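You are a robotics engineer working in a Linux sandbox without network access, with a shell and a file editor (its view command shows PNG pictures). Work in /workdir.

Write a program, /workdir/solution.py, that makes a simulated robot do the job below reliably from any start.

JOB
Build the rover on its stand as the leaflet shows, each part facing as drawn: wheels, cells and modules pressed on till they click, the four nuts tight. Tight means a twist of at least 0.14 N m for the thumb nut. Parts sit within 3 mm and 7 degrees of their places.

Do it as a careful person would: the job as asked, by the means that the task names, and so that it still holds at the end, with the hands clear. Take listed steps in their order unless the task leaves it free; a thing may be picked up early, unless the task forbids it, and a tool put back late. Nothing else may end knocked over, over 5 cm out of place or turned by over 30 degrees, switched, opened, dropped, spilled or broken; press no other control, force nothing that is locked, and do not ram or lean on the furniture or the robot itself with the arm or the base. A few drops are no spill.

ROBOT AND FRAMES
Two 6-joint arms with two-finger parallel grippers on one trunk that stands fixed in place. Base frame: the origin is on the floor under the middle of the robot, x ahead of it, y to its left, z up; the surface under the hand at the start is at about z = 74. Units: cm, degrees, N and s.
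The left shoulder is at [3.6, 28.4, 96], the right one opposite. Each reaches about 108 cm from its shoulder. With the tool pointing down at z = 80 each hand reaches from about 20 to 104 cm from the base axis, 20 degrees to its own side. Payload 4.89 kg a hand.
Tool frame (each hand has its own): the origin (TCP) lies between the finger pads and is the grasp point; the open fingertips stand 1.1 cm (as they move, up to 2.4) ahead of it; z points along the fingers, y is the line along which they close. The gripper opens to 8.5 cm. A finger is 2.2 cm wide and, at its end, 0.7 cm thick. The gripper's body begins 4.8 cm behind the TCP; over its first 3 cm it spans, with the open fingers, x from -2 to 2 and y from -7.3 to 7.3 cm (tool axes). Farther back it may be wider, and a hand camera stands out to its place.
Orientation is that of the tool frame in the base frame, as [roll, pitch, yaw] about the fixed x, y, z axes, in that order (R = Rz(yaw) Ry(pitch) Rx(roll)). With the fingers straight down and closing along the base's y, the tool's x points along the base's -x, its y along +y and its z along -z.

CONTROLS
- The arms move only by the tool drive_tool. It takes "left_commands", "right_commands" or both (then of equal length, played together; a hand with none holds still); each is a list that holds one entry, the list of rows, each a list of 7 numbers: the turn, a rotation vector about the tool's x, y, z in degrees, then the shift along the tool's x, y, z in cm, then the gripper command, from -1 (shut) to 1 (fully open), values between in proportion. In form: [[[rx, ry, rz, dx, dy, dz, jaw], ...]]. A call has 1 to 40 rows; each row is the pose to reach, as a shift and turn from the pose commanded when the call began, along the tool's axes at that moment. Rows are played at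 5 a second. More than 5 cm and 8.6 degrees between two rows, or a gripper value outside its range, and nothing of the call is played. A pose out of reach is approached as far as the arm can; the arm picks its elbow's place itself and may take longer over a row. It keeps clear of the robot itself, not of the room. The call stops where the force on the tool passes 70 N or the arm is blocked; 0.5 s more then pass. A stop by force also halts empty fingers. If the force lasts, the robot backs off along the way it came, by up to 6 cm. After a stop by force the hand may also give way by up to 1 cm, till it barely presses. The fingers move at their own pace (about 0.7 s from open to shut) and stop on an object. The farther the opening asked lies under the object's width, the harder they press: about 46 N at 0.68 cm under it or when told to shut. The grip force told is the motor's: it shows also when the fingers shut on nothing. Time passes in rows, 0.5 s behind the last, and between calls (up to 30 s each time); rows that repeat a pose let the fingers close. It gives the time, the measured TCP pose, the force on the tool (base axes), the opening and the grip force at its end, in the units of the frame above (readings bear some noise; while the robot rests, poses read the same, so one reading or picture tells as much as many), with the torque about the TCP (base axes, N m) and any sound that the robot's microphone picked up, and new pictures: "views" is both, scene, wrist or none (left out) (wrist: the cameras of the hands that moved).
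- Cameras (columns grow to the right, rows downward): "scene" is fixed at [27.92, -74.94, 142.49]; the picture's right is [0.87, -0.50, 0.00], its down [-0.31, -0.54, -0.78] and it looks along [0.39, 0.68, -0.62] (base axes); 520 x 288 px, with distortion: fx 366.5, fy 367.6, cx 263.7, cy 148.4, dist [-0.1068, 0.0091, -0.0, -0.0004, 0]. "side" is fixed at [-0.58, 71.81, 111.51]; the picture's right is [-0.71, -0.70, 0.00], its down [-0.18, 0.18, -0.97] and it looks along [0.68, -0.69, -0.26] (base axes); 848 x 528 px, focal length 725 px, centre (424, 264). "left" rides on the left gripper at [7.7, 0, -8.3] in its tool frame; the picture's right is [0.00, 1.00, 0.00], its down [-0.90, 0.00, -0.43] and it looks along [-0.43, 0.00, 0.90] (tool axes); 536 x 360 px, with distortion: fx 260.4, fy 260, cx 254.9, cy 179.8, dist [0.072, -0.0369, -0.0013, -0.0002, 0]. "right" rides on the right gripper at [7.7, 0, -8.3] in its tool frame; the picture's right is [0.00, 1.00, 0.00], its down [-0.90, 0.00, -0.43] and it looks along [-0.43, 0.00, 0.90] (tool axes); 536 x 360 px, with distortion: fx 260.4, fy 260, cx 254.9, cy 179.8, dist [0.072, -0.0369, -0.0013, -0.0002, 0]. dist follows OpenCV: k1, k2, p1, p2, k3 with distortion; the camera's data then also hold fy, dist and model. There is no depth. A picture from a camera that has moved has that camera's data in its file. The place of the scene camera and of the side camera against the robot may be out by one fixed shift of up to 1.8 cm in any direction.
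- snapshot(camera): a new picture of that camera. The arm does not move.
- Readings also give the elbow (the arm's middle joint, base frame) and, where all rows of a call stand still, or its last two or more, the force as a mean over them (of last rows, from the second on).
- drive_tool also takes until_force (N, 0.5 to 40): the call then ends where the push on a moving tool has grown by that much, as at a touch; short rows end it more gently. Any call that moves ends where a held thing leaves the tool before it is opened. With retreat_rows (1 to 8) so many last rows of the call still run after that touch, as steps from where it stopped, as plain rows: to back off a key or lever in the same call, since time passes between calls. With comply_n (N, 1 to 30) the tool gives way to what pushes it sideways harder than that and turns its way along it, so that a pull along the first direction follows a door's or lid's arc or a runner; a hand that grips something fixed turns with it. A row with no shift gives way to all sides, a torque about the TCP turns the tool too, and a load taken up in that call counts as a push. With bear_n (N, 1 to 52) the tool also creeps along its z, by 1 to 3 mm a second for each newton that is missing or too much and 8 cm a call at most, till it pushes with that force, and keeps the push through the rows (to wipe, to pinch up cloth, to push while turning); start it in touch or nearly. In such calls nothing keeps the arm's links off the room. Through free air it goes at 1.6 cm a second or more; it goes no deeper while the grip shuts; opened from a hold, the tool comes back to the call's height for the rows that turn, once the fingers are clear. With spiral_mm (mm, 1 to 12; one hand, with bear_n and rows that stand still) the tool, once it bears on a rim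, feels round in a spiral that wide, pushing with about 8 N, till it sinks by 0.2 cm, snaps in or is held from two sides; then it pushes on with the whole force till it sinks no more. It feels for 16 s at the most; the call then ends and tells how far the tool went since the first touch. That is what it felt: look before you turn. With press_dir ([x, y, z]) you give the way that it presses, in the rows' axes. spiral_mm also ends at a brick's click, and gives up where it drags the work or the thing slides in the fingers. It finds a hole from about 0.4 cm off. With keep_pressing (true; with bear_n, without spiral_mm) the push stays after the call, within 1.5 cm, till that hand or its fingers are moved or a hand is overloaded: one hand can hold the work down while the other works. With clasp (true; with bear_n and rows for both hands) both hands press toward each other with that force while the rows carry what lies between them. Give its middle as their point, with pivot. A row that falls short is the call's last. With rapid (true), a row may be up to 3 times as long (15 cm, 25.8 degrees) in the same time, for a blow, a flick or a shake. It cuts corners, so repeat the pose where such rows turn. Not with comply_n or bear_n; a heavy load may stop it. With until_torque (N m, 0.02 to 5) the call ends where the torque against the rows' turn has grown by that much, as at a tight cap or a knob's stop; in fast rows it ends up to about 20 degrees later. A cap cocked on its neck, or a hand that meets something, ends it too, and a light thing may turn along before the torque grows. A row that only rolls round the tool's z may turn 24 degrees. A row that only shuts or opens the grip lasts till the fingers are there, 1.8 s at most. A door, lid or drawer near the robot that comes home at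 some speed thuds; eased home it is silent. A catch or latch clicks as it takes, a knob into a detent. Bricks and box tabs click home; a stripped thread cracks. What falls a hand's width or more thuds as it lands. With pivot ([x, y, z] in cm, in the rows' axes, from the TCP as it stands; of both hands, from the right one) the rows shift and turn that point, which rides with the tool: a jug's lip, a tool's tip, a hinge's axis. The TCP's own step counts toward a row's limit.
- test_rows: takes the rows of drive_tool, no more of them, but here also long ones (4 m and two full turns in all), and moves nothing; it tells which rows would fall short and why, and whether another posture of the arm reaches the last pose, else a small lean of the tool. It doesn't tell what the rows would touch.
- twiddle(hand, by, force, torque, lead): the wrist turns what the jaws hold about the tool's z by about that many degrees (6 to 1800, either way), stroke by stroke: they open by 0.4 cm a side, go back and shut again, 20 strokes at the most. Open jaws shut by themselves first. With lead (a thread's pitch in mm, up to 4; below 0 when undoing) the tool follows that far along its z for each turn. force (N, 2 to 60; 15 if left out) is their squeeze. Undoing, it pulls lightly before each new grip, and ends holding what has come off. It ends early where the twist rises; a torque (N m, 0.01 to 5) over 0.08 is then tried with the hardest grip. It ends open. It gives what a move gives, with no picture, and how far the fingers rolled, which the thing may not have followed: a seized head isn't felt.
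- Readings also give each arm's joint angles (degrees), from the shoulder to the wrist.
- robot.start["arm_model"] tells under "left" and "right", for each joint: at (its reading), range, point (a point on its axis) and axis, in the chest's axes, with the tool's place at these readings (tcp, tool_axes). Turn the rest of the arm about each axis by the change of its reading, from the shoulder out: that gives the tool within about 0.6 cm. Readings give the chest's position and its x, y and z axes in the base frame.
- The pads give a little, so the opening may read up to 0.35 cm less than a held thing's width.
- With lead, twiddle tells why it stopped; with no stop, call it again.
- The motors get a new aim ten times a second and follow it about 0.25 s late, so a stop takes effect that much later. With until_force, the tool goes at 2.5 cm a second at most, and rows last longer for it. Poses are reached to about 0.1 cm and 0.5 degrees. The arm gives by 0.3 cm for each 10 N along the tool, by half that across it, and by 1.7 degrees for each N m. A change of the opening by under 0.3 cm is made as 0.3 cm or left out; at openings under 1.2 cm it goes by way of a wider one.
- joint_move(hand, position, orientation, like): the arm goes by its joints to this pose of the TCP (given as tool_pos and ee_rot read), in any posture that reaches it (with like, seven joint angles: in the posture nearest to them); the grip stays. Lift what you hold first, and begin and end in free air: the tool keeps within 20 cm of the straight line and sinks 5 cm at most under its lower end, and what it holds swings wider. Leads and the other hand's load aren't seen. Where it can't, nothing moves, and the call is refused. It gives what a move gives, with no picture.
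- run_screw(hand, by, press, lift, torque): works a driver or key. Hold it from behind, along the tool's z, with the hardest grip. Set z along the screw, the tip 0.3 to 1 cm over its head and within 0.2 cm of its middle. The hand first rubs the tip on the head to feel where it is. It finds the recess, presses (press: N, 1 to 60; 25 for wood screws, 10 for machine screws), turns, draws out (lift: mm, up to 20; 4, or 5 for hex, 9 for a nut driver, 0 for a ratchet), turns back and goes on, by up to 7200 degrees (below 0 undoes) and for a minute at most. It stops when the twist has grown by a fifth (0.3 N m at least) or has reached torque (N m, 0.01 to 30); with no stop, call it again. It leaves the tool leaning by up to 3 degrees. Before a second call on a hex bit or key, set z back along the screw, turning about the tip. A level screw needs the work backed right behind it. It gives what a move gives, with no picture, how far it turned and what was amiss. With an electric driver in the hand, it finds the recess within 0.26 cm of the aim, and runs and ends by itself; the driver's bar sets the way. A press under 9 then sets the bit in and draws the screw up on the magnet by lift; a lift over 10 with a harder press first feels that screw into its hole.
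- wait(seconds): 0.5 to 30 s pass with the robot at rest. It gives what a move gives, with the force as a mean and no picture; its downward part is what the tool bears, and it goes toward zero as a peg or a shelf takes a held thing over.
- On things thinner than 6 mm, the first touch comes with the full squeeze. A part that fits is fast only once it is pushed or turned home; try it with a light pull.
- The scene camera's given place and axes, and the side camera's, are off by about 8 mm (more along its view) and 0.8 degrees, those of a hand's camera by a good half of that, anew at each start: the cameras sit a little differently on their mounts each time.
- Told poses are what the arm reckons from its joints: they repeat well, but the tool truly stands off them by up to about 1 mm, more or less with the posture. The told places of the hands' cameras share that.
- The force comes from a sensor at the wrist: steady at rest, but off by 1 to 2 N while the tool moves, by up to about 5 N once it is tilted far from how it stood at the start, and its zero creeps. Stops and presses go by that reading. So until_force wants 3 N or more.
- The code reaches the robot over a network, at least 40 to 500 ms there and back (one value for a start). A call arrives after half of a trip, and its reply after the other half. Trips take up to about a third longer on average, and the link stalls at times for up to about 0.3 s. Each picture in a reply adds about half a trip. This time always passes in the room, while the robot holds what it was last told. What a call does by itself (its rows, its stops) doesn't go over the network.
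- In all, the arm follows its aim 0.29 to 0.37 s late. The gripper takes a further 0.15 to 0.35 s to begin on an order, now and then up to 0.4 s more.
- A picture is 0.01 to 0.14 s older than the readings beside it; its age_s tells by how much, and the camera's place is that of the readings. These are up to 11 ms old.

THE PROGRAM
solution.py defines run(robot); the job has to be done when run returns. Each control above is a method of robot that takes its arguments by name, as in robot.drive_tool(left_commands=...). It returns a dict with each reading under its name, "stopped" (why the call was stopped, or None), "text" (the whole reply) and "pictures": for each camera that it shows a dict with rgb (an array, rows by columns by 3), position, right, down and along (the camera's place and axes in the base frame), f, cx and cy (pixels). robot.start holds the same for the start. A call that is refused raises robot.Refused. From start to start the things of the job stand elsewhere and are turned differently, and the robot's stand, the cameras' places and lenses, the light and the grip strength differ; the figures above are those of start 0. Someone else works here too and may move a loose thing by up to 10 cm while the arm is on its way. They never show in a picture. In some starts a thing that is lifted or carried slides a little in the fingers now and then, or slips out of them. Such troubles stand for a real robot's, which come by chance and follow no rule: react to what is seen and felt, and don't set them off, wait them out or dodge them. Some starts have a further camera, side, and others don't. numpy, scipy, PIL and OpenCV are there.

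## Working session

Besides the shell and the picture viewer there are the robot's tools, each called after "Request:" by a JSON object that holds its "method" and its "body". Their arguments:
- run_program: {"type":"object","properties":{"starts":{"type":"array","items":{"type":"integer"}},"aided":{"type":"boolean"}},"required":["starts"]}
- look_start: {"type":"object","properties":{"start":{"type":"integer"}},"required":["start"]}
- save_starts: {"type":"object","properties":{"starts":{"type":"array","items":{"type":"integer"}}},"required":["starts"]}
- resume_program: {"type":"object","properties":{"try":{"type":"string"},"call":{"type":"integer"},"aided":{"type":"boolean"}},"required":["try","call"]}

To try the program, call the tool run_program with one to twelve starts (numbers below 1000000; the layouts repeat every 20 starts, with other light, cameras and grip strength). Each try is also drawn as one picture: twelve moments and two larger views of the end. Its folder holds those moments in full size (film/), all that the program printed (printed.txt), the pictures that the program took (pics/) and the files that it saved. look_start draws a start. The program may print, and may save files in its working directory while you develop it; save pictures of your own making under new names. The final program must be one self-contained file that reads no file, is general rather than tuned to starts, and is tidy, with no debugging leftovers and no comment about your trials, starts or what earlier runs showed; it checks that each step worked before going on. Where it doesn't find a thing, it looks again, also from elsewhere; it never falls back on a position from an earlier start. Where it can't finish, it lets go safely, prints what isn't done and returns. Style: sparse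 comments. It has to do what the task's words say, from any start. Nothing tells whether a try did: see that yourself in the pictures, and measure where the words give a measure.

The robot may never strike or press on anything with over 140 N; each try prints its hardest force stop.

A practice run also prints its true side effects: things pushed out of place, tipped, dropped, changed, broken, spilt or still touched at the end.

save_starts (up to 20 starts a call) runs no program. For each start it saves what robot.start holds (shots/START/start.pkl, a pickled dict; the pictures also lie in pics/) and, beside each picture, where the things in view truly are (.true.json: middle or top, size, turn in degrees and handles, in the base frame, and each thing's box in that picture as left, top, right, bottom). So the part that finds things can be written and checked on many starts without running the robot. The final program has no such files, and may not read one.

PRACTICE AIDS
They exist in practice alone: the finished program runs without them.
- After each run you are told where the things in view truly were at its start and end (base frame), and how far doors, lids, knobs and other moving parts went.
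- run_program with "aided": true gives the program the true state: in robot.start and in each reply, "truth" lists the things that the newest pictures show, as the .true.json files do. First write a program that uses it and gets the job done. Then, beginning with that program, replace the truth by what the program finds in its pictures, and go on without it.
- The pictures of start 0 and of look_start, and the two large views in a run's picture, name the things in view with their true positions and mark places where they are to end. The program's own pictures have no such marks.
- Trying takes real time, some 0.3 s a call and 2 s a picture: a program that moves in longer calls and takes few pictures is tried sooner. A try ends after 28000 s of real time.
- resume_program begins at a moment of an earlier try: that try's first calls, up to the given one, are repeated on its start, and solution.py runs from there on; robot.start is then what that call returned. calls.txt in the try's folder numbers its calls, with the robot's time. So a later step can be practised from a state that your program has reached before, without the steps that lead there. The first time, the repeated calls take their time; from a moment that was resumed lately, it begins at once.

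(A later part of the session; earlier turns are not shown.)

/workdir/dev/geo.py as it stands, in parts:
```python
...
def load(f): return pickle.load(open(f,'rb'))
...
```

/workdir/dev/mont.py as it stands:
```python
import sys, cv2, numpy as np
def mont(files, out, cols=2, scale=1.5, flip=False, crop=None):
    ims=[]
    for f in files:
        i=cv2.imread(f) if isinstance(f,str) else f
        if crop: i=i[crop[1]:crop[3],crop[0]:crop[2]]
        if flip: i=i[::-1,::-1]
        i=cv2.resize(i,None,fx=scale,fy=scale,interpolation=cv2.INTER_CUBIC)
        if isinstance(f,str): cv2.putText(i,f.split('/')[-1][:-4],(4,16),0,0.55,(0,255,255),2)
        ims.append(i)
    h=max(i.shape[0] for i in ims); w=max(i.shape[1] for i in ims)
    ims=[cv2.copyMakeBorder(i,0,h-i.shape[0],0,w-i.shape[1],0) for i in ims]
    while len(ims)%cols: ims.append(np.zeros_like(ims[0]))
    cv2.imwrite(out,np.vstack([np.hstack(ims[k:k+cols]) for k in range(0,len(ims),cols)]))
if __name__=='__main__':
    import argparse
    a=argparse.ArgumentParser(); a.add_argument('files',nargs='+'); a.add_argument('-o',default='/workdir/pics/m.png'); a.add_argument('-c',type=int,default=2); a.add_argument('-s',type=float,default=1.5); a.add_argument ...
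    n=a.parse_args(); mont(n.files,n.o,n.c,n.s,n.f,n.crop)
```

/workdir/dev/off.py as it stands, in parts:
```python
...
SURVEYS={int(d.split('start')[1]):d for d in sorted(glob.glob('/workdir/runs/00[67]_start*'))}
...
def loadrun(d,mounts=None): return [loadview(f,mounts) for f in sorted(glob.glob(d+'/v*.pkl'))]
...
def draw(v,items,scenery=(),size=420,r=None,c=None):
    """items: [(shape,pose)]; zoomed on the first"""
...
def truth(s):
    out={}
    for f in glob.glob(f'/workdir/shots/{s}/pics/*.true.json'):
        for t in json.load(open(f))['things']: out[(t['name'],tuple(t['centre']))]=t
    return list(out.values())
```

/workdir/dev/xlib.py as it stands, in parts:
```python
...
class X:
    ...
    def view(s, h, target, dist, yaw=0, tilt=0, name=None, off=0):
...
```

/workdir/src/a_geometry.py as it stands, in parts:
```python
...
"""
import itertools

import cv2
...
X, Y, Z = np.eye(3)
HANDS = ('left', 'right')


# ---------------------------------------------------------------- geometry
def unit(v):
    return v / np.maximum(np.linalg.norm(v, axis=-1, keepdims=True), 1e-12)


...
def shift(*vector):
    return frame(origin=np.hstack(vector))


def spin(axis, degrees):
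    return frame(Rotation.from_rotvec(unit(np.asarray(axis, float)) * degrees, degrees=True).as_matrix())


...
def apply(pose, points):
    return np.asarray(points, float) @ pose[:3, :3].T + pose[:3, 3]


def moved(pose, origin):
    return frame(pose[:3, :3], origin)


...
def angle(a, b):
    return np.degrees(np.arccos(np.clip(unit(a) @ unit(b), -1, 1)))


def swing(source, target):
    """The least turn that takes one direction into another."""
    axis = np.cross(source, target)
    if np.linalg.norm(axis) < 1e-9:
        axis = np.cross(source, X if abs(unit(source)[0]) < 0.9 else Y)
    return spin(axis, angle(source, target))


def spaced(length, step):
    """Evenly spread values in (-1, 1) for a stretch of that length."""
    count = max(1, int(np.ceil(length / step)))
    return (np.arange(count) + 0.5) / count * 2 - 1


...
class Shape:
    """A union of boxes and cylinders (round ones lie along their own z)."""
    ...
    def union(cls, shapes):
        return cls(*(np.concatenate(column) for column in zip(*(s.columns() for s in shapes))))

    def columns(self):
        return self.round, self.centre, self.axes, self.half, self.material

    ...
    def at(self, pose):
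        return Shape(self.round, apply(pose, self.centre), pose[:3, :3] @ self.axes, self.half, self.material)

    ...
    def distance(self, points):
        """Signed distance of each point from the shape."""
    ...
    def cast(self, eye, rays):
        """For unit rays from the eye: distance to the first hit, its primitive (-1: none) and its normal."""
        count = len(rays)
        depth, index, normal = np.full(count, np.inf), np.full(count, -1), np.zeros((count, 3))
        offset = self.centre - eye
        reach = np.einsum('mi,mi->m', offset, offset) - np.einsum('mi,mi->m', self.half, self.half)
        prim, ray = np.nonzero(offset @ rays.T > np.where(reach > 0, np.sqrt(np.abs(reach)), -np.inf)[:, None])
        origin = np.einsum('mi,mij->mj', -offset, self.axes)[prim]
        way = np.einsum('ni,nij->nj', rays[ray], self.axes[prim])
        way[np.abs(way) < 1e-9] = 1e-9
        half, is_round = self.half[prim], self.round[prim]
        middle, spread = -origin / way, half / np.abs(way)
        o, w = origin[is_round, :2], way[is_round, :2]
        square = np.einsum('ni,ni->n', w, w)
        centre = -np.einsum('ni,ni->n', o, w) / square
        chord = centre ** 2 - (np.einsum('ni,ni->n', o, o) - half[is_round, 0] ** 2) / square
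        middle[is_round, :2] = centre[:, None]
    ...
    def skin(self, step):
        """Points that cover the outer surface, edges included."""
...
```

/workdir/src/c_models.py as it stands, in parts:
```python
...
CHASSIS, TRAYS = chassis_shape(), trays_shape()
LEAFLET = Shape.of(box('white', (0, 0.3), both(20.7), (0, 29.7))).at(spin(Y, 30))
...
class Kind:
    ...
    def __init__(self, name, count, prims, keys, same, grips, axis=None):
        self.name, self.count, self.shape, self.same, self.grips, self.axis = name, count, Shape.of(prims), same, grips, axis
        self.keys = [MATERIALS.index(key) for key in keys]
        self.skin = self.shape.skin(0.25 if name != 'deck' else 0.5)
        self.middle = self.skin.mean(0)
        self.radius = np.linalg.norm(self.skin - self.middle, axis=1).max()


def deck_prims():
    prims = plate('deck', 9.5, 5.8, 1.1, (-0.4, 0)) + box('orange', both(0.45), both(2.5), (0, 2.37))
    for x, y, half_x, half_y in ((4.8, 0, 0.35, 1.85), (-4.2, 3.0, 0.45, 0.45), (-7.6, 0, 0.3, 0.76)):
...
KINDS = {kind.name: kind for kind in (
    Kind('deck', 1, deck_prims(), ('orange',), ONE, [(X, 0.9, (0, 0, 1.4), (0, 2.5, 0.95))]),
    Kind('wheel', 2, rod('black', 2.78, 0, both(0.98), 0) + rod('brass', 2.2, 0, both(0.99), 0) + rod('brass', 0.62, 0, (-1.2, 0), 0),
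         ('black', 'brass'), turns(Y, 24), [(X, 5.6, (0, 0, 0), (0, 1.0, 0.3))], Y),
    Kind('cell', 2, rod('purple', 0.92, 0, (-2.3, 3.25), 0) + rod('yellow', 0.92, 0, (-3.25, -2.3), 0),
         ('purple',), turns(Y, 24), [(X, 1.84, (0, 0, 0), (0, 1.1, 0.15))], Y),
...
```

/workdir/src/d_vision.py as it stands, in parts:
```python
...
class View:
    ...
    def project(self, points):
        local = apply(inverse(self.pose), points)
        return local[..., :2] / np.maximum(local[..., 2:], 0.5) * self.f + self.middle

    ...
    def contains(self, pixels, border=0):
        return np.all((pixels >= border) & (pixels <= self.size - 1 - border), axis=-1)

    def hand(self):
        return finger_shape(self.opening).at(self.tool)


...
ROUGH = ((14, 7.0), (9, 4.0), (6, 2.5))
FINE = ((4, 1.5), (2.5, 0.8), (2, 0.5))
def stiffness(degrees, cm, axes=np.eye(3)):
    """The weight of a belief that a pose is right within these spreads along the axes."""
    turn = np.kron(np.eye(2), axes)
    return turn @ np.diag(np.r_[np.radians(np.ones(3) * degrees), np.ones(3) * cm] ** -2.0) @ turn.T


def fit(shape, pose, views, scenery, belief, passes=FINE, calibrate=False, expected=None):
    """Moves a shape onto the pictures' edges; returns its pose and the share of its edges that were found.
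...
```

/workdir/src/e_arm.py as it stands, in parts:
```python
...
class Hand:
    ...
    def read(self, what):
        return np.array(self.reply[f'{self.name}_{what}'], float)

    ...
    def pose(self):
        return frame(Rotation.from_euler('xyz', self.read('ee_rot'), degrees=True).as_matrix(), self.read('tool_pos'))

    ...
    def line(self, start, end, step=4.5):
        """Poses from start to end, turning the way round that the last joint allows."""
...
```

View /workdir/pics/m.png

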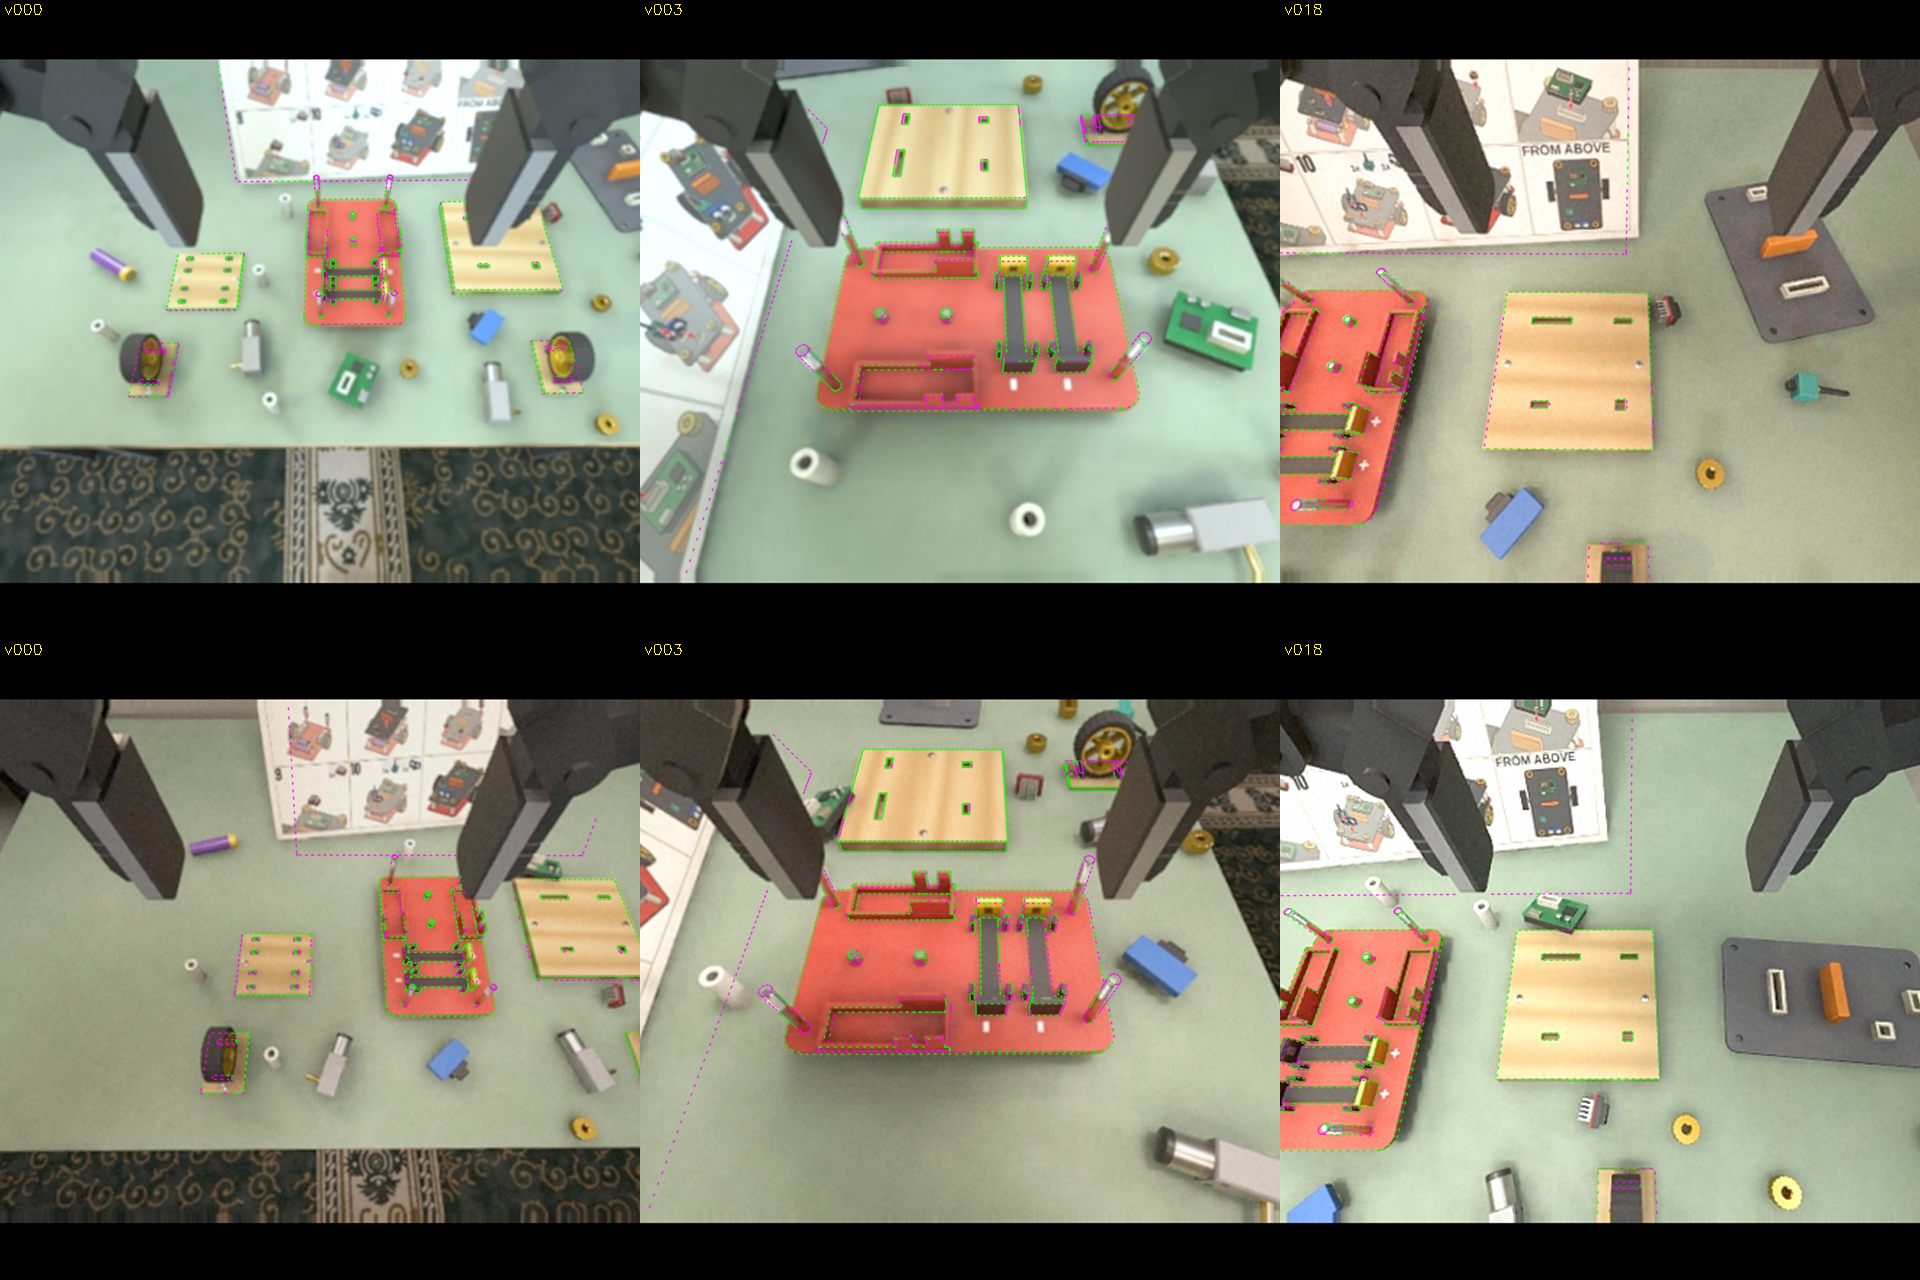

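```bash
cd /workdir && cat > src/b_colours.py <<'E'


# ---------------------------------------------------------------- models

# colours of upward faces, as multiples of the table's colour
COLOURS = {
    'table': (1.0, 1.0, 1.0), 'black': (0.36, 0.30, 0.36), 'deck': (0.66, 0.56, 0.74), 'grey': (1.08, 0.92, 1.08),
    'steel': (1.15, 0.95, 1.10), 'white': (1.50, 1.27, 1.45), 'red': (1.50, 0.48, 0.50), 'orange': (1.52, 0.65, 0.32),
    'wood': (1.52, 1.10, 0.90), 'yellow': (1.55, 1.12, 0.45), 'brass': (1.35, 0.90, 0.35), 'pcb': (0.32, 0.72, 0.46),
    'teal': (0.42, 0.95, 1.05), 'blue': (0.48, 0.65, 1.35), 'purple': (0.78, 0.32, 1.10)}
MATERIALS = list(COLOURS)
PALETTE = np.array(list(COLOURS.values()))
E
cat > src/e_search.py <<'E'


# ---------------------------------------------------------------- finding parts

TINT = np.array([[1 / 3, 1 / 3, 1 / 3], [1, -1, 0], [0, -1, 1]])
TINT_LOW, TINT_STEP, TINT_BINS = np.array([-2.0, -1.2, -1.6]), np.array([0.08, 0.03, 0.03]), (36, 96, 100)
SURE = 3.0


def tint(colours):
    """Brightness, redness and blueness on a log scale."""
    return np.log(colours + 0.1) @ TINT.T


def likelihoods():
    """For every colour bin, how much likelier each material is than just anything (log)."""
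    grid = (np.indices(TINT_BINS).reshape(3, -1).T + 0.5) * TINT_STEP + TINT_LOW
    table = np.zeros((len(grid), len(MATERIALS)), np.float32)
    for m, name in enumerate(MATERIALS):
        for share, mean, factor in SPREADS[name]:
            root = np.zeros((3, 3))
            root[np.tril_indices(3)] = factor
            square = (np.linalg.solve(root, (grid - mean).T) ** 2).sum(0)
            table[:, m] += share * 0.075 / np.prod(np.diag(root)) * (1 + square / 5) ** -4
    return np.log(table + 0.03)


class Backdrop:
    """What a view should show without the loose parts, and how well that explains each pixel."""

    def __init__(self, view, things, leaflet, rim):
        self.view, self.eye = view, view.pose[:3, 3]
        bins = np.clip(((tint(view.image) - TINT_LOW) / TINT_STEP).astype(int), 0, np.array(TINT_BINS) - 1)
        self.code = np.ravel_multi_index(np.moveaxis(bins, -1, 0), TINT_BINS).astype(np.int32)
        height, width = self.code.shape
        pixels = np.indices((height // 2, width // 2)).reshape(2, -1).T[:, ::-1] * 2 + 0.5
        self.rays = view.rays(pixels)
        self.depth = (TABLE - self.eye[2]) / np.minimum(self.rays[:, 2], -0.01)
        spots = (self.eye + self.rays * self.depth[:, None])[:, :2]
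        self.label = np.where(np.all((spots > rim[0]) & (spots < rim[1]), axis=1), 0, -1)
        self.paint(leaflet, -1)
        self.paint(view.hand(), -1)
        self.paint(things)
        self.explain()

    def paint(self, shape, label=None):
        depth, hit, _ = shape.cast(self.eye, self.rays)
        front = depth < self.depth
        self.depth[front], self.label[front] = depth[front], shape.material[hit[front]] if label is None else label

    def explain(self):
        height, width = self.code.shape
        label = np.pad(self.label.reshape(height // 2, width // 2).repeat(2, 0).repeat(2, 1), 2, 'edge')
        self.base = np.full(self.code.shape, -np.inf, np.float32)
        for row, column in ((0, 2), (4, 2), (2, 0), (2, 4)):
            near = label[row:row + height, column:column + width]
            self.base = np.maximum(self.base, np.where(near < 0, np.inf, LIKELIHOOD[self.code, near]))

    def gain(self, points, material):
        """How much better the material explains the picture at each point, and whether that point is seen."""
        pixels = self.view.project(points)
        inside = self.view.contains(pixels, 1)
        column, row = np.moveaxis((pixels * inside[..., None] + 0.5).astype(int), -1, 0)
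        base = self.base[row, column]
        depth = self.depth[row // 2 * (self.code.shape[1] // 2) + column // 2]
        seen = inside & (base < np.inf) & (np.linalg.norm(points - self.eye, axis=-1) < depth + 0.6)
        return np.clip(LIKELIHOOD[self.code[row, column], material] - base, -SURE, SURE) * seen, seen

    def seeds(self, kind):
        """Places where unexplained patches of the kind's colours lie, with their areas."""
        marked = (LIKELIHOOD[:, kind.keys].max(1) > LIKELIHOOD_BEST - 1)[self.code] & (LIKELIHOOD_BEST[self.code] > self.base + 2)
        marked = cv2.morphologyEx(marked.astype(np.uint8), cv2.MORPH_OPEN, np.ones((2, 2)))
        _, _, stats, middles = cv2.connectedComponentsWithStats(cv2.morphologyEx(marked, cv2.MORPH_CLOSE, np.ones((3, 3))))
        for area, (column, row) in zip(stats[1:, 4], middles[1:]):
            cell = int(row) // 2 * (self.code.shape[1] // 2) + int(column) // 2
            ray = self.rays[cell]
            depth = self.depth[cell] + kind.key_height / min(ray[2], -0.3)
            if area * (depth / self.view.f) ** 2 > kind.least_patch and depth < 60:
                yield self.eye + depth * ray, area


def sphere(count):
    z, around = spaced(count, 1), 2.39996 * np.arange(count)
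    return np.c_[np.sqrt(1 - z * z) * np.cos(around), np.sqrt(1 - z * z) * np.sin(around), z]


BEARINGS = sphere(160)


@functools.cache
def sprites(kind):
    """For each bearing: sample points on what is seen of the part, their materials, and the area seen."""
    grid = np.stack(np.meshgrid(spaced(36, 1), spaced(36, 1), [0]), -1).reshape(-1, 3) * kind.radius
    rows = []
    for bearing in BEARINGS:
        eye = kind.middle + 300 * bearing
        rays = unit(apply(swing(Z, bearing) @ spin(Z, 27), grid) + kind.middle - eye)
        depth, hit, _ = kind.shape.cast(eye, rays)
        hits = np.nonzero(hit >= 0)[0]
        chosen = hits[np.linspace(0, len(hits) - 1, 110).astype(int)]
        rows.append((eye + rays[chosen] * depth[chosen, None], kind.shape.material[hit[chosen]], len(hits) * (kind.radius / 18) ** 2))
    return [np.array(column) for column in zip(*rows)]


def likeness(kind, poses, backdrops):
    """For each pose: the evidence that the part lies so, and the area of it that the views could see."""
    points, materials, areas = sprites(kind)
    turn, place = poses[:, :3, :3], poses[:, :3, 3]
    evidence, area = np.zeros((2, len(poses)))
    for backdrop in backdrops:
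        bearing = (np.einsum('ni,nij->nj', backdrop.eye - place - turn @ kind.middle, turn) @ BEARINGS.T).argmax(1)
        gain, seen = backdrop.gain(points[bearing] @ turn.transpose(0, 2, 1) + place[:, None], materials[bearing])
        evidence += gain.mean(1) * areas[bearing]
        area += seen.mean(1) * areas[bearing]
    return evidence, area


@functools.cache
def resting(kind):
    """The corners of the part's hull, and the unlike ways in which it can lie on a table."""
    hull = ConvexHull(kind.skin)
    ups, weight = [], kind.middle
    faces = np.unique(np.round(hull.equations, 3), axis=0)
    for face in faces[np.argsort(-faces[:, :3] @ weight - faces[:, 3])]:
        support = kind.skin[kind.skin @ face[:3] + face[3] > -0.03]
        flat = apply(swing(face[:3], Z), support - weight)[:, :2]
        if ConvexHull(flat, qhull_options='QJ').equations[:, 2].max() < 0.12:
            if all(angle(apply(same, face[:3]), -up) > 9 for up in ups for same in kind.same):
                ups.append(-face[:3])
    corners = kind.skin[np.unique((kind.skin @ sphere(300).T).argmax(0))]
    return np.vstack([corners, kind.skin[::len(kind.skin) // 40]]), [swing(up, Z) for up in ups]


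class Ground:
    """Heights of what loose parts may lie on."""
    CELL = 0.25

    def __init__(self, stand, shapes):
        self.corner, self.maps = stand[:2, 3] - 30, []
        cells = np.c_[np.indices((240, 240)).reshape(2, -1).T * self.CELL + self.corner, np.full(240 ** 2, TABLE)]
        eye = stand[:3, 3] + 3000 * Z
        rays = unit(cells - eye)
        for shape in shapes:
            self.maps.append(np.maximum(eye[2] + shape.cast(eye, rays)[0] * rays[:, 2], TABLE).reshape(240, 240))

    def height(self, points, layer):
        cell = np.clip(((points[..., :2] - self.corner) / self.CELL + 0.5).astype(int), 0, 239)
        return self.maps[layer][cell[..., 0], cell[..., 1]]

    def settle(self, kind, poses):
        """Lowers each pose till the part touches: the chassis if its middle is over that, else table or trays."""
        points = resting(kind)[0] @ poses[:, :3, :3].transpose(0, 2, 1) + poses[:, None, :3, 3]
        aboard = self.height(poses[:, :3, :3] @ kind.middle + poses[:, :3, 3], 1) > TABLE + 2
        floor = np.where(aboard[:, None], self.height(points, 1), self.height(points, 0))
        poses[:, 2, 3] += (floor - points[..., 2]).max(1)
        return poses


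def jostled(kind, poses, count, tilt, turn, cm, random):
    """Random neighbours of the poses, turned about the part's middle."""
    poses = poses[random.integers(len(poses), size=count)]
    spread = np.radians([tilt, tilt, turn]) * np.c_[np.tile(random.random((count, 1)) < 0.5, 2), np.ones(count)]
    middle = poses[:, :3, :3] @ kind.middle + poses[:, :3, 3] + random.normal(size=(count, 3)) * cm
    poses[:, :3, :3] = Rotation.from_rotvec(random.normal(size=(count, 3)) * spread).as_matrix() @ poses[:, :3, :3]
    poses[:, :3, 3] = middle - poses[:, :3, :3] @ kind.middle
    return poses


def search(kind, seed, backdrops, ground, known=()):
    """The pose near the seed in which the part explains the pictures best."""
    random = np.random.default_rng(0)
    step = 0.25 + kind.radius / 7
    offsets = [np.array([x, y, 0]) * step for x in (-1, 0, 1) for y in (-1, 0, 1)]
    families = []
    for rest in resting(kind)[1]:
        upright = kind.axis is not None and abs(apply(rest, kind.axis)[2]) > 0.99
        turned = [spin(Z, yaw) @ rest for yaw in range(0, 1 if upright else 360, 15)]
        families.append(ground.settle(kind, np.array([moved(t, seed + o - apply(t, kind.key_middle)) for t in turned for o in offsets])))
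    families += [pose[None] for pose in known if np.linalg.norm(apply(pose, kind.key_middle) - seed) < 3]
    ranked = []
    for poses in families:
        evidence = likeness(kind, poses, backdrops)[0]
        ranked.append((evidence.max(), poses[np.argsort(-evidence)[:5]]))
    ranked.sort(key=lambda entry: -entry[0])
    results = []
    for top, poses in ranked[:3]:
        for scale in (1, 0.7, 0.5, 0.3) if top > 0 else ():
            fresh = ground.settle(kind, jostled(kind, poses, 90, 10 * scale, 10 * scale, 0.6 * step * scale, random))
            poses = np.vstack([poses, fresh])
            evidence = likeness(kind, poses, backdrops)[0]
            top, poses = evidence.max(), poses[np.argsort(-evidence)[:5]]
        results.append((top, poses[0]))
    return sorted(results, key=lambda entry: -entry[0])
E
git mv 2>/dev/null; mv src/e_arm.py src/g_arm.py
python3 - <<'E'
import re
s=open('/workdir/src/a_geometry.py').read()
s=s.replace("import itertools\n","import functools\nimport itertools\n").replace("HANDS = ('left', 'right')\n","HANDS = ('left', 'right')\nTABLE = 74.0\n")
open('/workdir/src/a_geometry.py','w').write(s)
s=open('/workdir/src/c_models.py').read()
s=s.replace("""        self.radius = np.linalg.norm(self.skin - self.middle, axis=1).max()
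""","""        self.radius = np.linalg.norm(self.skin - self.middle, axis=1).max()
        self.key_middle = self.skin[self.shape[np.isin(self.shape.material, self.keys)].distance(self.skin) < 0.02].mean(0)
        self.key_height = {'wheel': 3.0, 'spacer': 2.4, 'deck': 1.8, 'motor': 1.6}.get(name, 1.2)
        self.least_patch = {'wheel': 2.5, 'driver': 0.3, 'nut': 0.6, 'spacer': 0.4}.get(name, 1.0)
""")
open('/workdir/src/c_models.py','w').write(s)
E
cat >> src/b_colours.py <<'E'
SPREADS = {n: [(1, np.log(np.array(c) * 0.92 + 0.1) @ np.array([[1 / 3, 1 / 3, 1 / 3], [1, -1, 0], [0, -1, 1]]).T, (0.25, 0, 0.1, 0, 0, 0.1) if n != 'table' else (0.14, 0, 0.03, 0, 0, 0.03))] for n, c in COLOURS.items()}
E
cat >> src/e_search.py <<'E'


LIKELIHOOD = likelihoods()
LIKELIHOOD_BEST = LIKELIHOOD.max(1)
E
cat > dev/t3.py <<'E'
from off import *
for k in KINDS.values():
    t=time.time(); c,r=resting(k); sprites(k); print(k.name,len(k.skin),len(c),k.middle.round(2),k.key_middle.round(2),[(x[2,:3].round(2).tolist()) for x in r],round(time.time()-t,2))
E
cd dev; time python3 t3.py
```

```text
deck 3774 86 [-0.12  0.06 -0.09] [0.   0.01 1.21] [[0.0, 0.0, 1.0], [0.0, 0.0, -1.0], [0.2, 0.0, -0.98], [-0.25, 0.0, -0.97], [0.0, -1.0, 0.0], [0.0, 1.0, 0.0], [1.0, 0.0, 0.0], [-1.0, 0.0, 0.0]] 0.12
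wheel 1907 172 [-0. -0. -0.] [-0. -0. -0.] [[0.0, -1.0, 0.0], [0.0, 1.0, 0.0], [0.09, 0.0, -1.0]] 0.23
cell 807 89 [-0.   -0.13  0.  ] [-0.    0.47  0.  ] [[1.0, 0.0, 0.0], [-0.0, 1.0, 0.0], [-0.0, -1.0, 0.0]] 0.09
sonar 1090 77 [-0.12  0.    1.33] [0.2  0.01 1.62] [[-1.0, 0.0, 0.0], [1.0, 0.0, 0.0], [0.85, 0.0, 0.52], [0.25, 0.0, -0.97], [0.0, 0.0, -1.0], [-0.0, -0.65, 0.76], [-0.0, 0.65, 0.76], [0.0, 0.0, 1.0], [0.25, -0.97, -0.0], [0.26, 0.97, 0.0], [-0.0, -1.0, 0.0], [-0.0, 1.0, 0.0], [0.51, -0.77, -0.37], [0.46, 0.85, -0.26]] 0.1
radio 551 63 [-0.   -0.    1.11] [-0.   -0.    0.78] [[1.0, 0.0, 0.0], [-0.66, 0.66, -0.36], [-0.0, 0.0, 1.0], [0.0, 0.0, -1.0]] 0.06
board 2518 65 [0.   0.06 0.67] [-0.01  0.02  0.87] [[0.12, 0.0, -0.99], [-0.0, 0.0, 1.0], [-0.38, 0.0, 0.92], [0.38, 0.0, 0.92], [-0.99, 0.0, 0.15], [0.99, -0.0, 0.15], [0.99, 0.0, -0.13], [-0.0, -0.99, 0.15], [0.0, 0.99, 0.15]] 0.12
motor 1191 82 [-0.11  0.1  -0.  ] [-1.01  0.01 -0.  ] [[0.0, 1.0, 0.0], [-0.0, 0.0, 1.0], [0.0, 0.0, -1.0], [-0.23, -0.77, 0.6], [-0.23, -0.77, -0.6], [-0.24, 0.69, -0.69], [-0.24, 0.69, 0.69], [-0.3, -0.95, 0.0], [1.0, 0.0, 0.0], [0.86, -0.52, 0.0], [-1.0, 0.0, 0.0]] 0.08
nut 358 119 [ 0.   -0.    0.64] [ 0.   -0.    0.64] [[-0.0, 0.0, 1.0], [0.0, 0.0, -1.0], [0.32, 0.56, 0.76], [0.0, 1.0, 0.0]] 0.23
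spacer 364 77 [-0. -0.  0.] [-0. -0.  0.] [[1.0, 0.0, 0.0], [0.0, 0.0, 1.0]] 0.16
driver 863 62 [ 0.  -0.   0.7] [-0.   -0.    0.53] [[0.98, 0.0, -0.21], [1.0, 0.0, 0.0], [-0.99, 0.0, 0.16], [0.0, 0.0, -1.0], [-0.71, 0.0, 0.7], [-0.0, 0.88, -0.48], [0.0, 0.0, 1.0], [0.0, 0.99, 0.16], [-0.0, -1.0, 0.0], [-0.0, -0.81, 0.59]] 0.15
real	0m2.098s
user	0m2.985s
sys	0m0.207s
```

```bash
cd /workdir && python3 - <<'E'
s=open('/workdir/src/e_search.py').read()
s=s.replace('''class Backdrop:
    """What a view should show without the loose parts, and how well that explains each pixel."""

    def __init__(self, view, things, leaflet, rim):
        self.view, self.eye = view, view.pose[:3, 3]
        bins = np.clip(((tint(view.image) - TINT_LOW) / TINT_STEP).astype(int), 0, np.array(TINT_BINS) - 1)
        self.code = np.ravel_multi_index(np.moveaxis(bins, -1, 0), TINT_BINS).astype(np.int32)
''','''def colour_bins(view):
    bins = np.clip(((tint(view.image) - TINT_LOW) / TINT_STEP).astype(int), 0, np.array(TINT_BINS) - 1)
    return np.ravel_multi_index(np.moveaxis(bins, -1, 0), TINT_BINS).astype(np.int32)


class Backdrop:
    """What a view should show without the loose parts, and how well that explains each pixel."""

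    def __init__(self, view, things, leaflet, rim):
        self.view, self.eye, self.code = view, view.pose[:3, 3], colour_bins(view)
''')
open('/workdir/src/e_search.py','w').write(s)
E
cat > src/f_world.py <<'E'


# ---------------------------------------------------------------- the bench as the robot knows it

class Part:
    def __init__(self, kind, pose):
        self.kind, self.pose = kind, pose

    @property
    def shape(self):
        return self.kind.shape.at(self.pose)

    @property
    def middle(self):
        return apply(self.pose, self.kind.middle)


def table_votes(views, points):
    """For each point: in how many views it has the table's colour, and in how many it is seen."""
    votes, seen = np.zeros((2, *points.shape[:-1]))
    for view in views:
        height, width = view.image.shape[:2]
        cells = np.indices((height // 8 + 1, width // 8 + 1))
        hidden = view.hand().cast(view.pose[:3, 3], view.rays(cells.reshape(2, -1).T[:, ::-1] * 8 + 4))[1] >= 0
        hidden = cv2.dilate(hidden.reshape(cells.shape[1:]).astype(np.uint8), np.ones((3, 3))) > 0
        pixels = view.project(points)
        inside = view.contains(pixels, 2)
        column, row = np.moveaxis((pixels * inside[..., None] + 0.5).astype(int), -1, 0)
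        inside &= ~hidden[row // 8, column // 8]
        votes += inside & (LIKELIHOOD[colour_bins(view), 0] > 0)[row, column]
        seen += inside
    return votes, seen


def find_rim(views):
    """Opposite corners of the table top."""
    cells = np.stack(np.meshgrid(np.arange(10.0, 130), np.arange(-100.0, 100), [TABLE], indexing='ij'), -1)[:, :, 0]
    votes, seen = table_votes(views, cells)
    top = cv2.morphologyEx((votes > 0.4 * seen).astype(np.uint8), cv2.MORPH_OPEN, np.ones((5, 5)))
    _, labels, stats, _ = cv2.connectedComponentsWithStats(cv2.morphologyEx(top, cv2.MORPH_CLOSE, np.ones((5, 5))))
    spots = cells[labels == 1 + stats[1:, 4].argmax(), :2]
    return np.percentile(spots, 0.3, axis=0), np.percentile(spots, 99.7, axis=0)


def find_leaflet(views, stand):
    """The leaflet's pose: where the table shows just outside its border but not inside."""
    def border(inset):
        sides = [(0, s * (20.7 - inset), z) for s in (-1, 1) for z in np.arange(1.5, 9)]
        return apply(spin(Y, 30), [(0, y, inset) for y in np.linspace(-19, 19, 20)] + sides)

    best = stand @ shift(18, 0, 0)
    for steps, counts, inset in (((1, 1.5, 3), (8, 10, 4), 1.5), ((0.3, 0.3, 0.7), (3, 4, 3), 0.5)):
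        grid = itertools.product(*(np.arange(-count, count + 1) * step for step, count in zip(steps, counts)))
        poses = np.array([best @ shift(x, y, 0) @ spin(Z, yaw) for x, y, yaw in grid])
        probes = np.stack([border(-inset), border(inset)])
        votes, seen = table_votes(views, np.einsum('nij,skj->nski', poses[:, :3, :3], probes) + poses[:, None, None, :3, 3])
        best = poses[(votes.sum(2) / (seen.sum(2) + 1) @ (1, -1)).argmax()]
    return best


class Bench:
    """The stand, the parts built in and the loose ones."""

    def __init__(self, stand, views):
        self.stand, self.built, self.loose = stand, [], []
        self.rim, self.leaflet = find_rim(views), LEAFLET.at(find_leaflet(views, stand))
        self.ground = self.survey_ground()

    def fixtures(self):
        return Shape.union([CHASSIS.at(self.stand), TRAYS.at(self.stand), *(part.shape for part in self.built)])

    def survey_ground(self):
        return Ground(self.stand, [TRAYS.at(self.stand), self.fixtures()])

    def scenery(self, without=None):
        return [self.fixtures(), self.leaflet, *(part.shape for part in self.loose if part is not without)]

    def wanted(self, kind):
        return kind.count - sum(part.kind is kind for part in self.built + self.loose)

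    def sharpen(self, part, views):
        """Refines a loose part's pose on the edges of the nearest views."""
        views = sorted((view for view in views if view.contains(view.project(part.middle), 10)),
                       key=lambda view: np.linalg.norm(view.pose[:3, 3] - part.middle))[:5]
        if views:
            part.pose = fit(part.kind.shape, part.pose, views, self.scenery(part), stiffness(5, (0.3, 0.3, 0.15)), ROUGH[2:] + FINE)[0]

    def update(self, views):
        """Checks the loose parts that the views show, and takes in those that lie somewhere new."""
        fixtures = self.fixtures()
        backdrops = [Backdrop(view, fixtures, self.leaflet, self.rim) for view in views]

        def rate(part):
            evidence, area = (value[0] for value in likeness(part.kind, part.pose[None], backdrops))
            return evidence / max(area, 1e-6), area / sprites(part.kind)[2].mean(), evidence

        def admit(part):
            self.loose.append(part)
            for backdrop in backdrops:
                if backdrop.view.contains(backdrop.view.project(part.middle), -25 * part.kind.radius):
                    backdrop.paint(part.shape)
                    backdrop.explain()

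        known, self.loose = sorted(self.loose, key=lambda part: -part.kind.radius), []
        for part in known:
            quality, glimpses, _ = rate(part)
            if glimpses < 0.5 or quality > 0.7:
                admit(part)
        for _ in range(2):
            found = [Part(kind, pose) for kind in KINDS.values() if self.wanted(kind) > 0 for pose in self.candidates(kind, backdrops)]
            while found:
                rates = [rate(part) for part in found]
                found = [part for _, part in sorted(((evidence / glimpses ** 0.8, part) for part, (quality, glimpses, evidence) in zip(found, rates)
                         if quality > 0.7 and glimpses > 0.6 and self.wanted(part.kind) > 0), key=lambda entry: entry[0])]
                if found:
                    part = found.pop()
                    part.rate = rate(part)
                    self.sharpen(part, views)
                    admit(part)

    def candidates(self, kind, backdrops):
        seeds = sorted((seed for backdrop in backdrops for seed in backdrop.seeds(kind)), key=lambda seed: -seed[1])
        tried = []
        for seed, _ in seeds:
            if len(tried) < 14 and all(np.linalg.norm(seed - other) > 1.2 + kind.radius / 4 for other in tried):
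                tried.append(seed)
                near = [b for b in backdrops if b.gain(seed[None], 0)[1][0]]
                near.sort(key=lambda backdrop: np.linalg.norm(backdrop.eye - seed))
                evidence, pose = search(kind, seed, near[:4], self.ground)[0]
                if evidence > 0:
                    yield pose
E
cat > dev/t4.py <<'E'
from off import *
cal=pickle.load(open('cal.pkl','rb'))
NAMES={'rover motor':'motor','deck spacer':'spacer','rover deck':'deck','rover wheel':'wheel','rover cell':'cell','thumb nut':'nut','control board':'board'}
out=pickle.load(open('det.pkl','rb')) if os.path.exists('det.pkl') else {}
for s in map(int,sys.argv[1:]):
    V=loadrun(SURVEYS[s],cal[s]['mounts']); t0=time.time()
    b=Bench(shift(np.round(cal[s]['left'][:3,3])),V); t1=time.time(); b.update(V)
    print('start',s,'rim',b.rim,'leaflet',b.leaflet.centre[0]-b.stand[:3,3],'time',round(t1-t0,1),round(time.time()-t1,1),'missing',[k.name for k in KINDS.values() if b.wanted(k)>0])
    T=truth(s); line=[]
    for p in b.loose:
        d=[np.linalg.norm((np.array(t['centre'])-p.middle)[:2]) for t in T if NAMES[t['name']]==p.kind.name]
        line.append('%s q%.1f n%.0f %s'%(p.kind.name,p.rate[0],p.rate[1],'e%.1f'%min(d) if d else p.middle.round(0)))
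    print('  ',', '.join(line))
    out[s]=(b.stand,b.rim,b.leaflet.columns(),[(p.kind.name,p.pose) for p in b.loose])
    ims=[]
    for p in b.loose:
        vs=sorted((v for v in V if v.contains(v.project(p.middle),20) and v.hand().cast(v.pose[:3,3],unit(p.middle-v.pose[:3,3])[None])[1][0]<0),key=lambda v:np.linalg.norm(v.pose[:3,3]-p.middle))
        if vs: ims.append(draw(vs[0],[(p.kind.shape,p.pose)],b.scenery(p),size=200))
    mont(ims,f'/workdir/pics/det{s}.png',10,1)
pickle.dump(out,open('det.pkl','wb'))
E
cd dev; python3 t4.py 0 1 2 9; python3 mont.py ../pics/det{0,1,2,9}.png -c 1 -s 1
```

```text
start 0 rim (array([ 48.   , -51.682]), array([119.,  68.])) leaflet [23.438 -3.965 12.785] time 0.8 12.0 missing ['spacer']
   deck q2.7 n6 e0.0, wheel q1.6 n10 e0.2, wheel q1.5 n7 e0.1, sonar q2.6 n15 [61. -7. 75.], motor q1.5 n13 e0.5, motor q1.6 n9 e0.8, board q1.0 n18 e0.1, radio q1.9 n5 [ 71. -32.  75.], cell q0.8 n7 e0.2, cell q0.7 n6 e0.2, driver q1.4 n10 [ 78. -20.  75.], nut q1.9 n4 e0.2, nut q1.5 n8 e0.2, nut q1.7 n3 e0.2, spacer q0.8 n13 e0.1, nut q0.9 n12 e0.2
start 1 rim (array([ 38., -57.]), array([109.566,  69.566])) leaflet [29.104 -4.859 12.785] time 0.8 10.8 missing []
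   deck q2.6 n7 e0.1, wheel q1.6 n10 e0.1, wheel q2.2 n1 e42.1, board q1.4 n14 e0.1, motor q2.5 n1 e49.2, motor q2.4 n1 e44.8, sonar q2.1 n11 [ 74. -17.  75.], cell q1.3 n17 e0.1, radio q1.9 n13 [75. -2. 75.], spacer q2.3 n11 e18.1, spacer q2.0 n11 e6.9, driver q2.4 n2 [87. 65. 75.], cell q0.7 n6 e0.1, nut q1.3 n17 e0.1, nut q1.8 n2 e0.0, nut q1.3 n9 e14.9, spacer q0.8 n11 e18.4, nut q1.1 n5 e0.0, spacer q0.7 n12 e4.9
start 2 rim (array([ 33., -62.]), array([102.,  58.])) leaflet [30.588 -0.973 12.785] time 0.8 12.7 missing []
   deck q2.6 n6 e0.2, wheel q1.5 n10 e0.2, wheel q1.5 n7 e0.1, motor q1.8 n13 e0.6, motor q2.5 n1 e47.2, sonar q2.6 n3 [ 39. -33.  75.], board q1.1 n16 e0.1, cell q1.4 n6 e0.1, cell q1.2 n7 e0.1, radio q2.0 n5 [ 55. -34.  75.], spacer q2.2 n9 e20.3, spacer q1.7 n11 e0.1, spacer q2.1 n2 e35.1, nut q1.7 n17 e0.0, nut q1.8 n12 e0.1, nut q2.2 n2 e0.0, nut q2.2 n1 e0.2, spacer q1.0 n11 e0.0, driver q1.5 n14 [69. -5. 75.]
start 9 rim (array([ 43., -62.]), array([112.,  58.])) leaflet [27.464  0.31  12.785] time 0.8 11.8 missing []
   deck q2.5 n6 e0.2, wheel q1.6 n11 e0.1, wheel q1.4 n8 e0.1, sonar q2.5 n18 [51. -3. 75.], motor q1.7 n11 e0.6, motor q1.6 n12 e0.6, board q1.3 n10 e0.1, cell q1.0 n7 e0.3, cell q1.1 n4 e0.2, radio q1.9 n3 [ 47. -35.  75.], nut q2.1 n8 e0.1, spacer q2.4 n1 e22.2, spacer q1.3 n12 e0.2, nut q2.0 n3 e0.1, spacer q1.1 n11 e0.1, nut q1.5 n9 e0.1, nut q1.2 n6 e0.1, spacer q2.6 n1 e17.2, driver q1.0 n12 [ 58. -23.  75.]
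```

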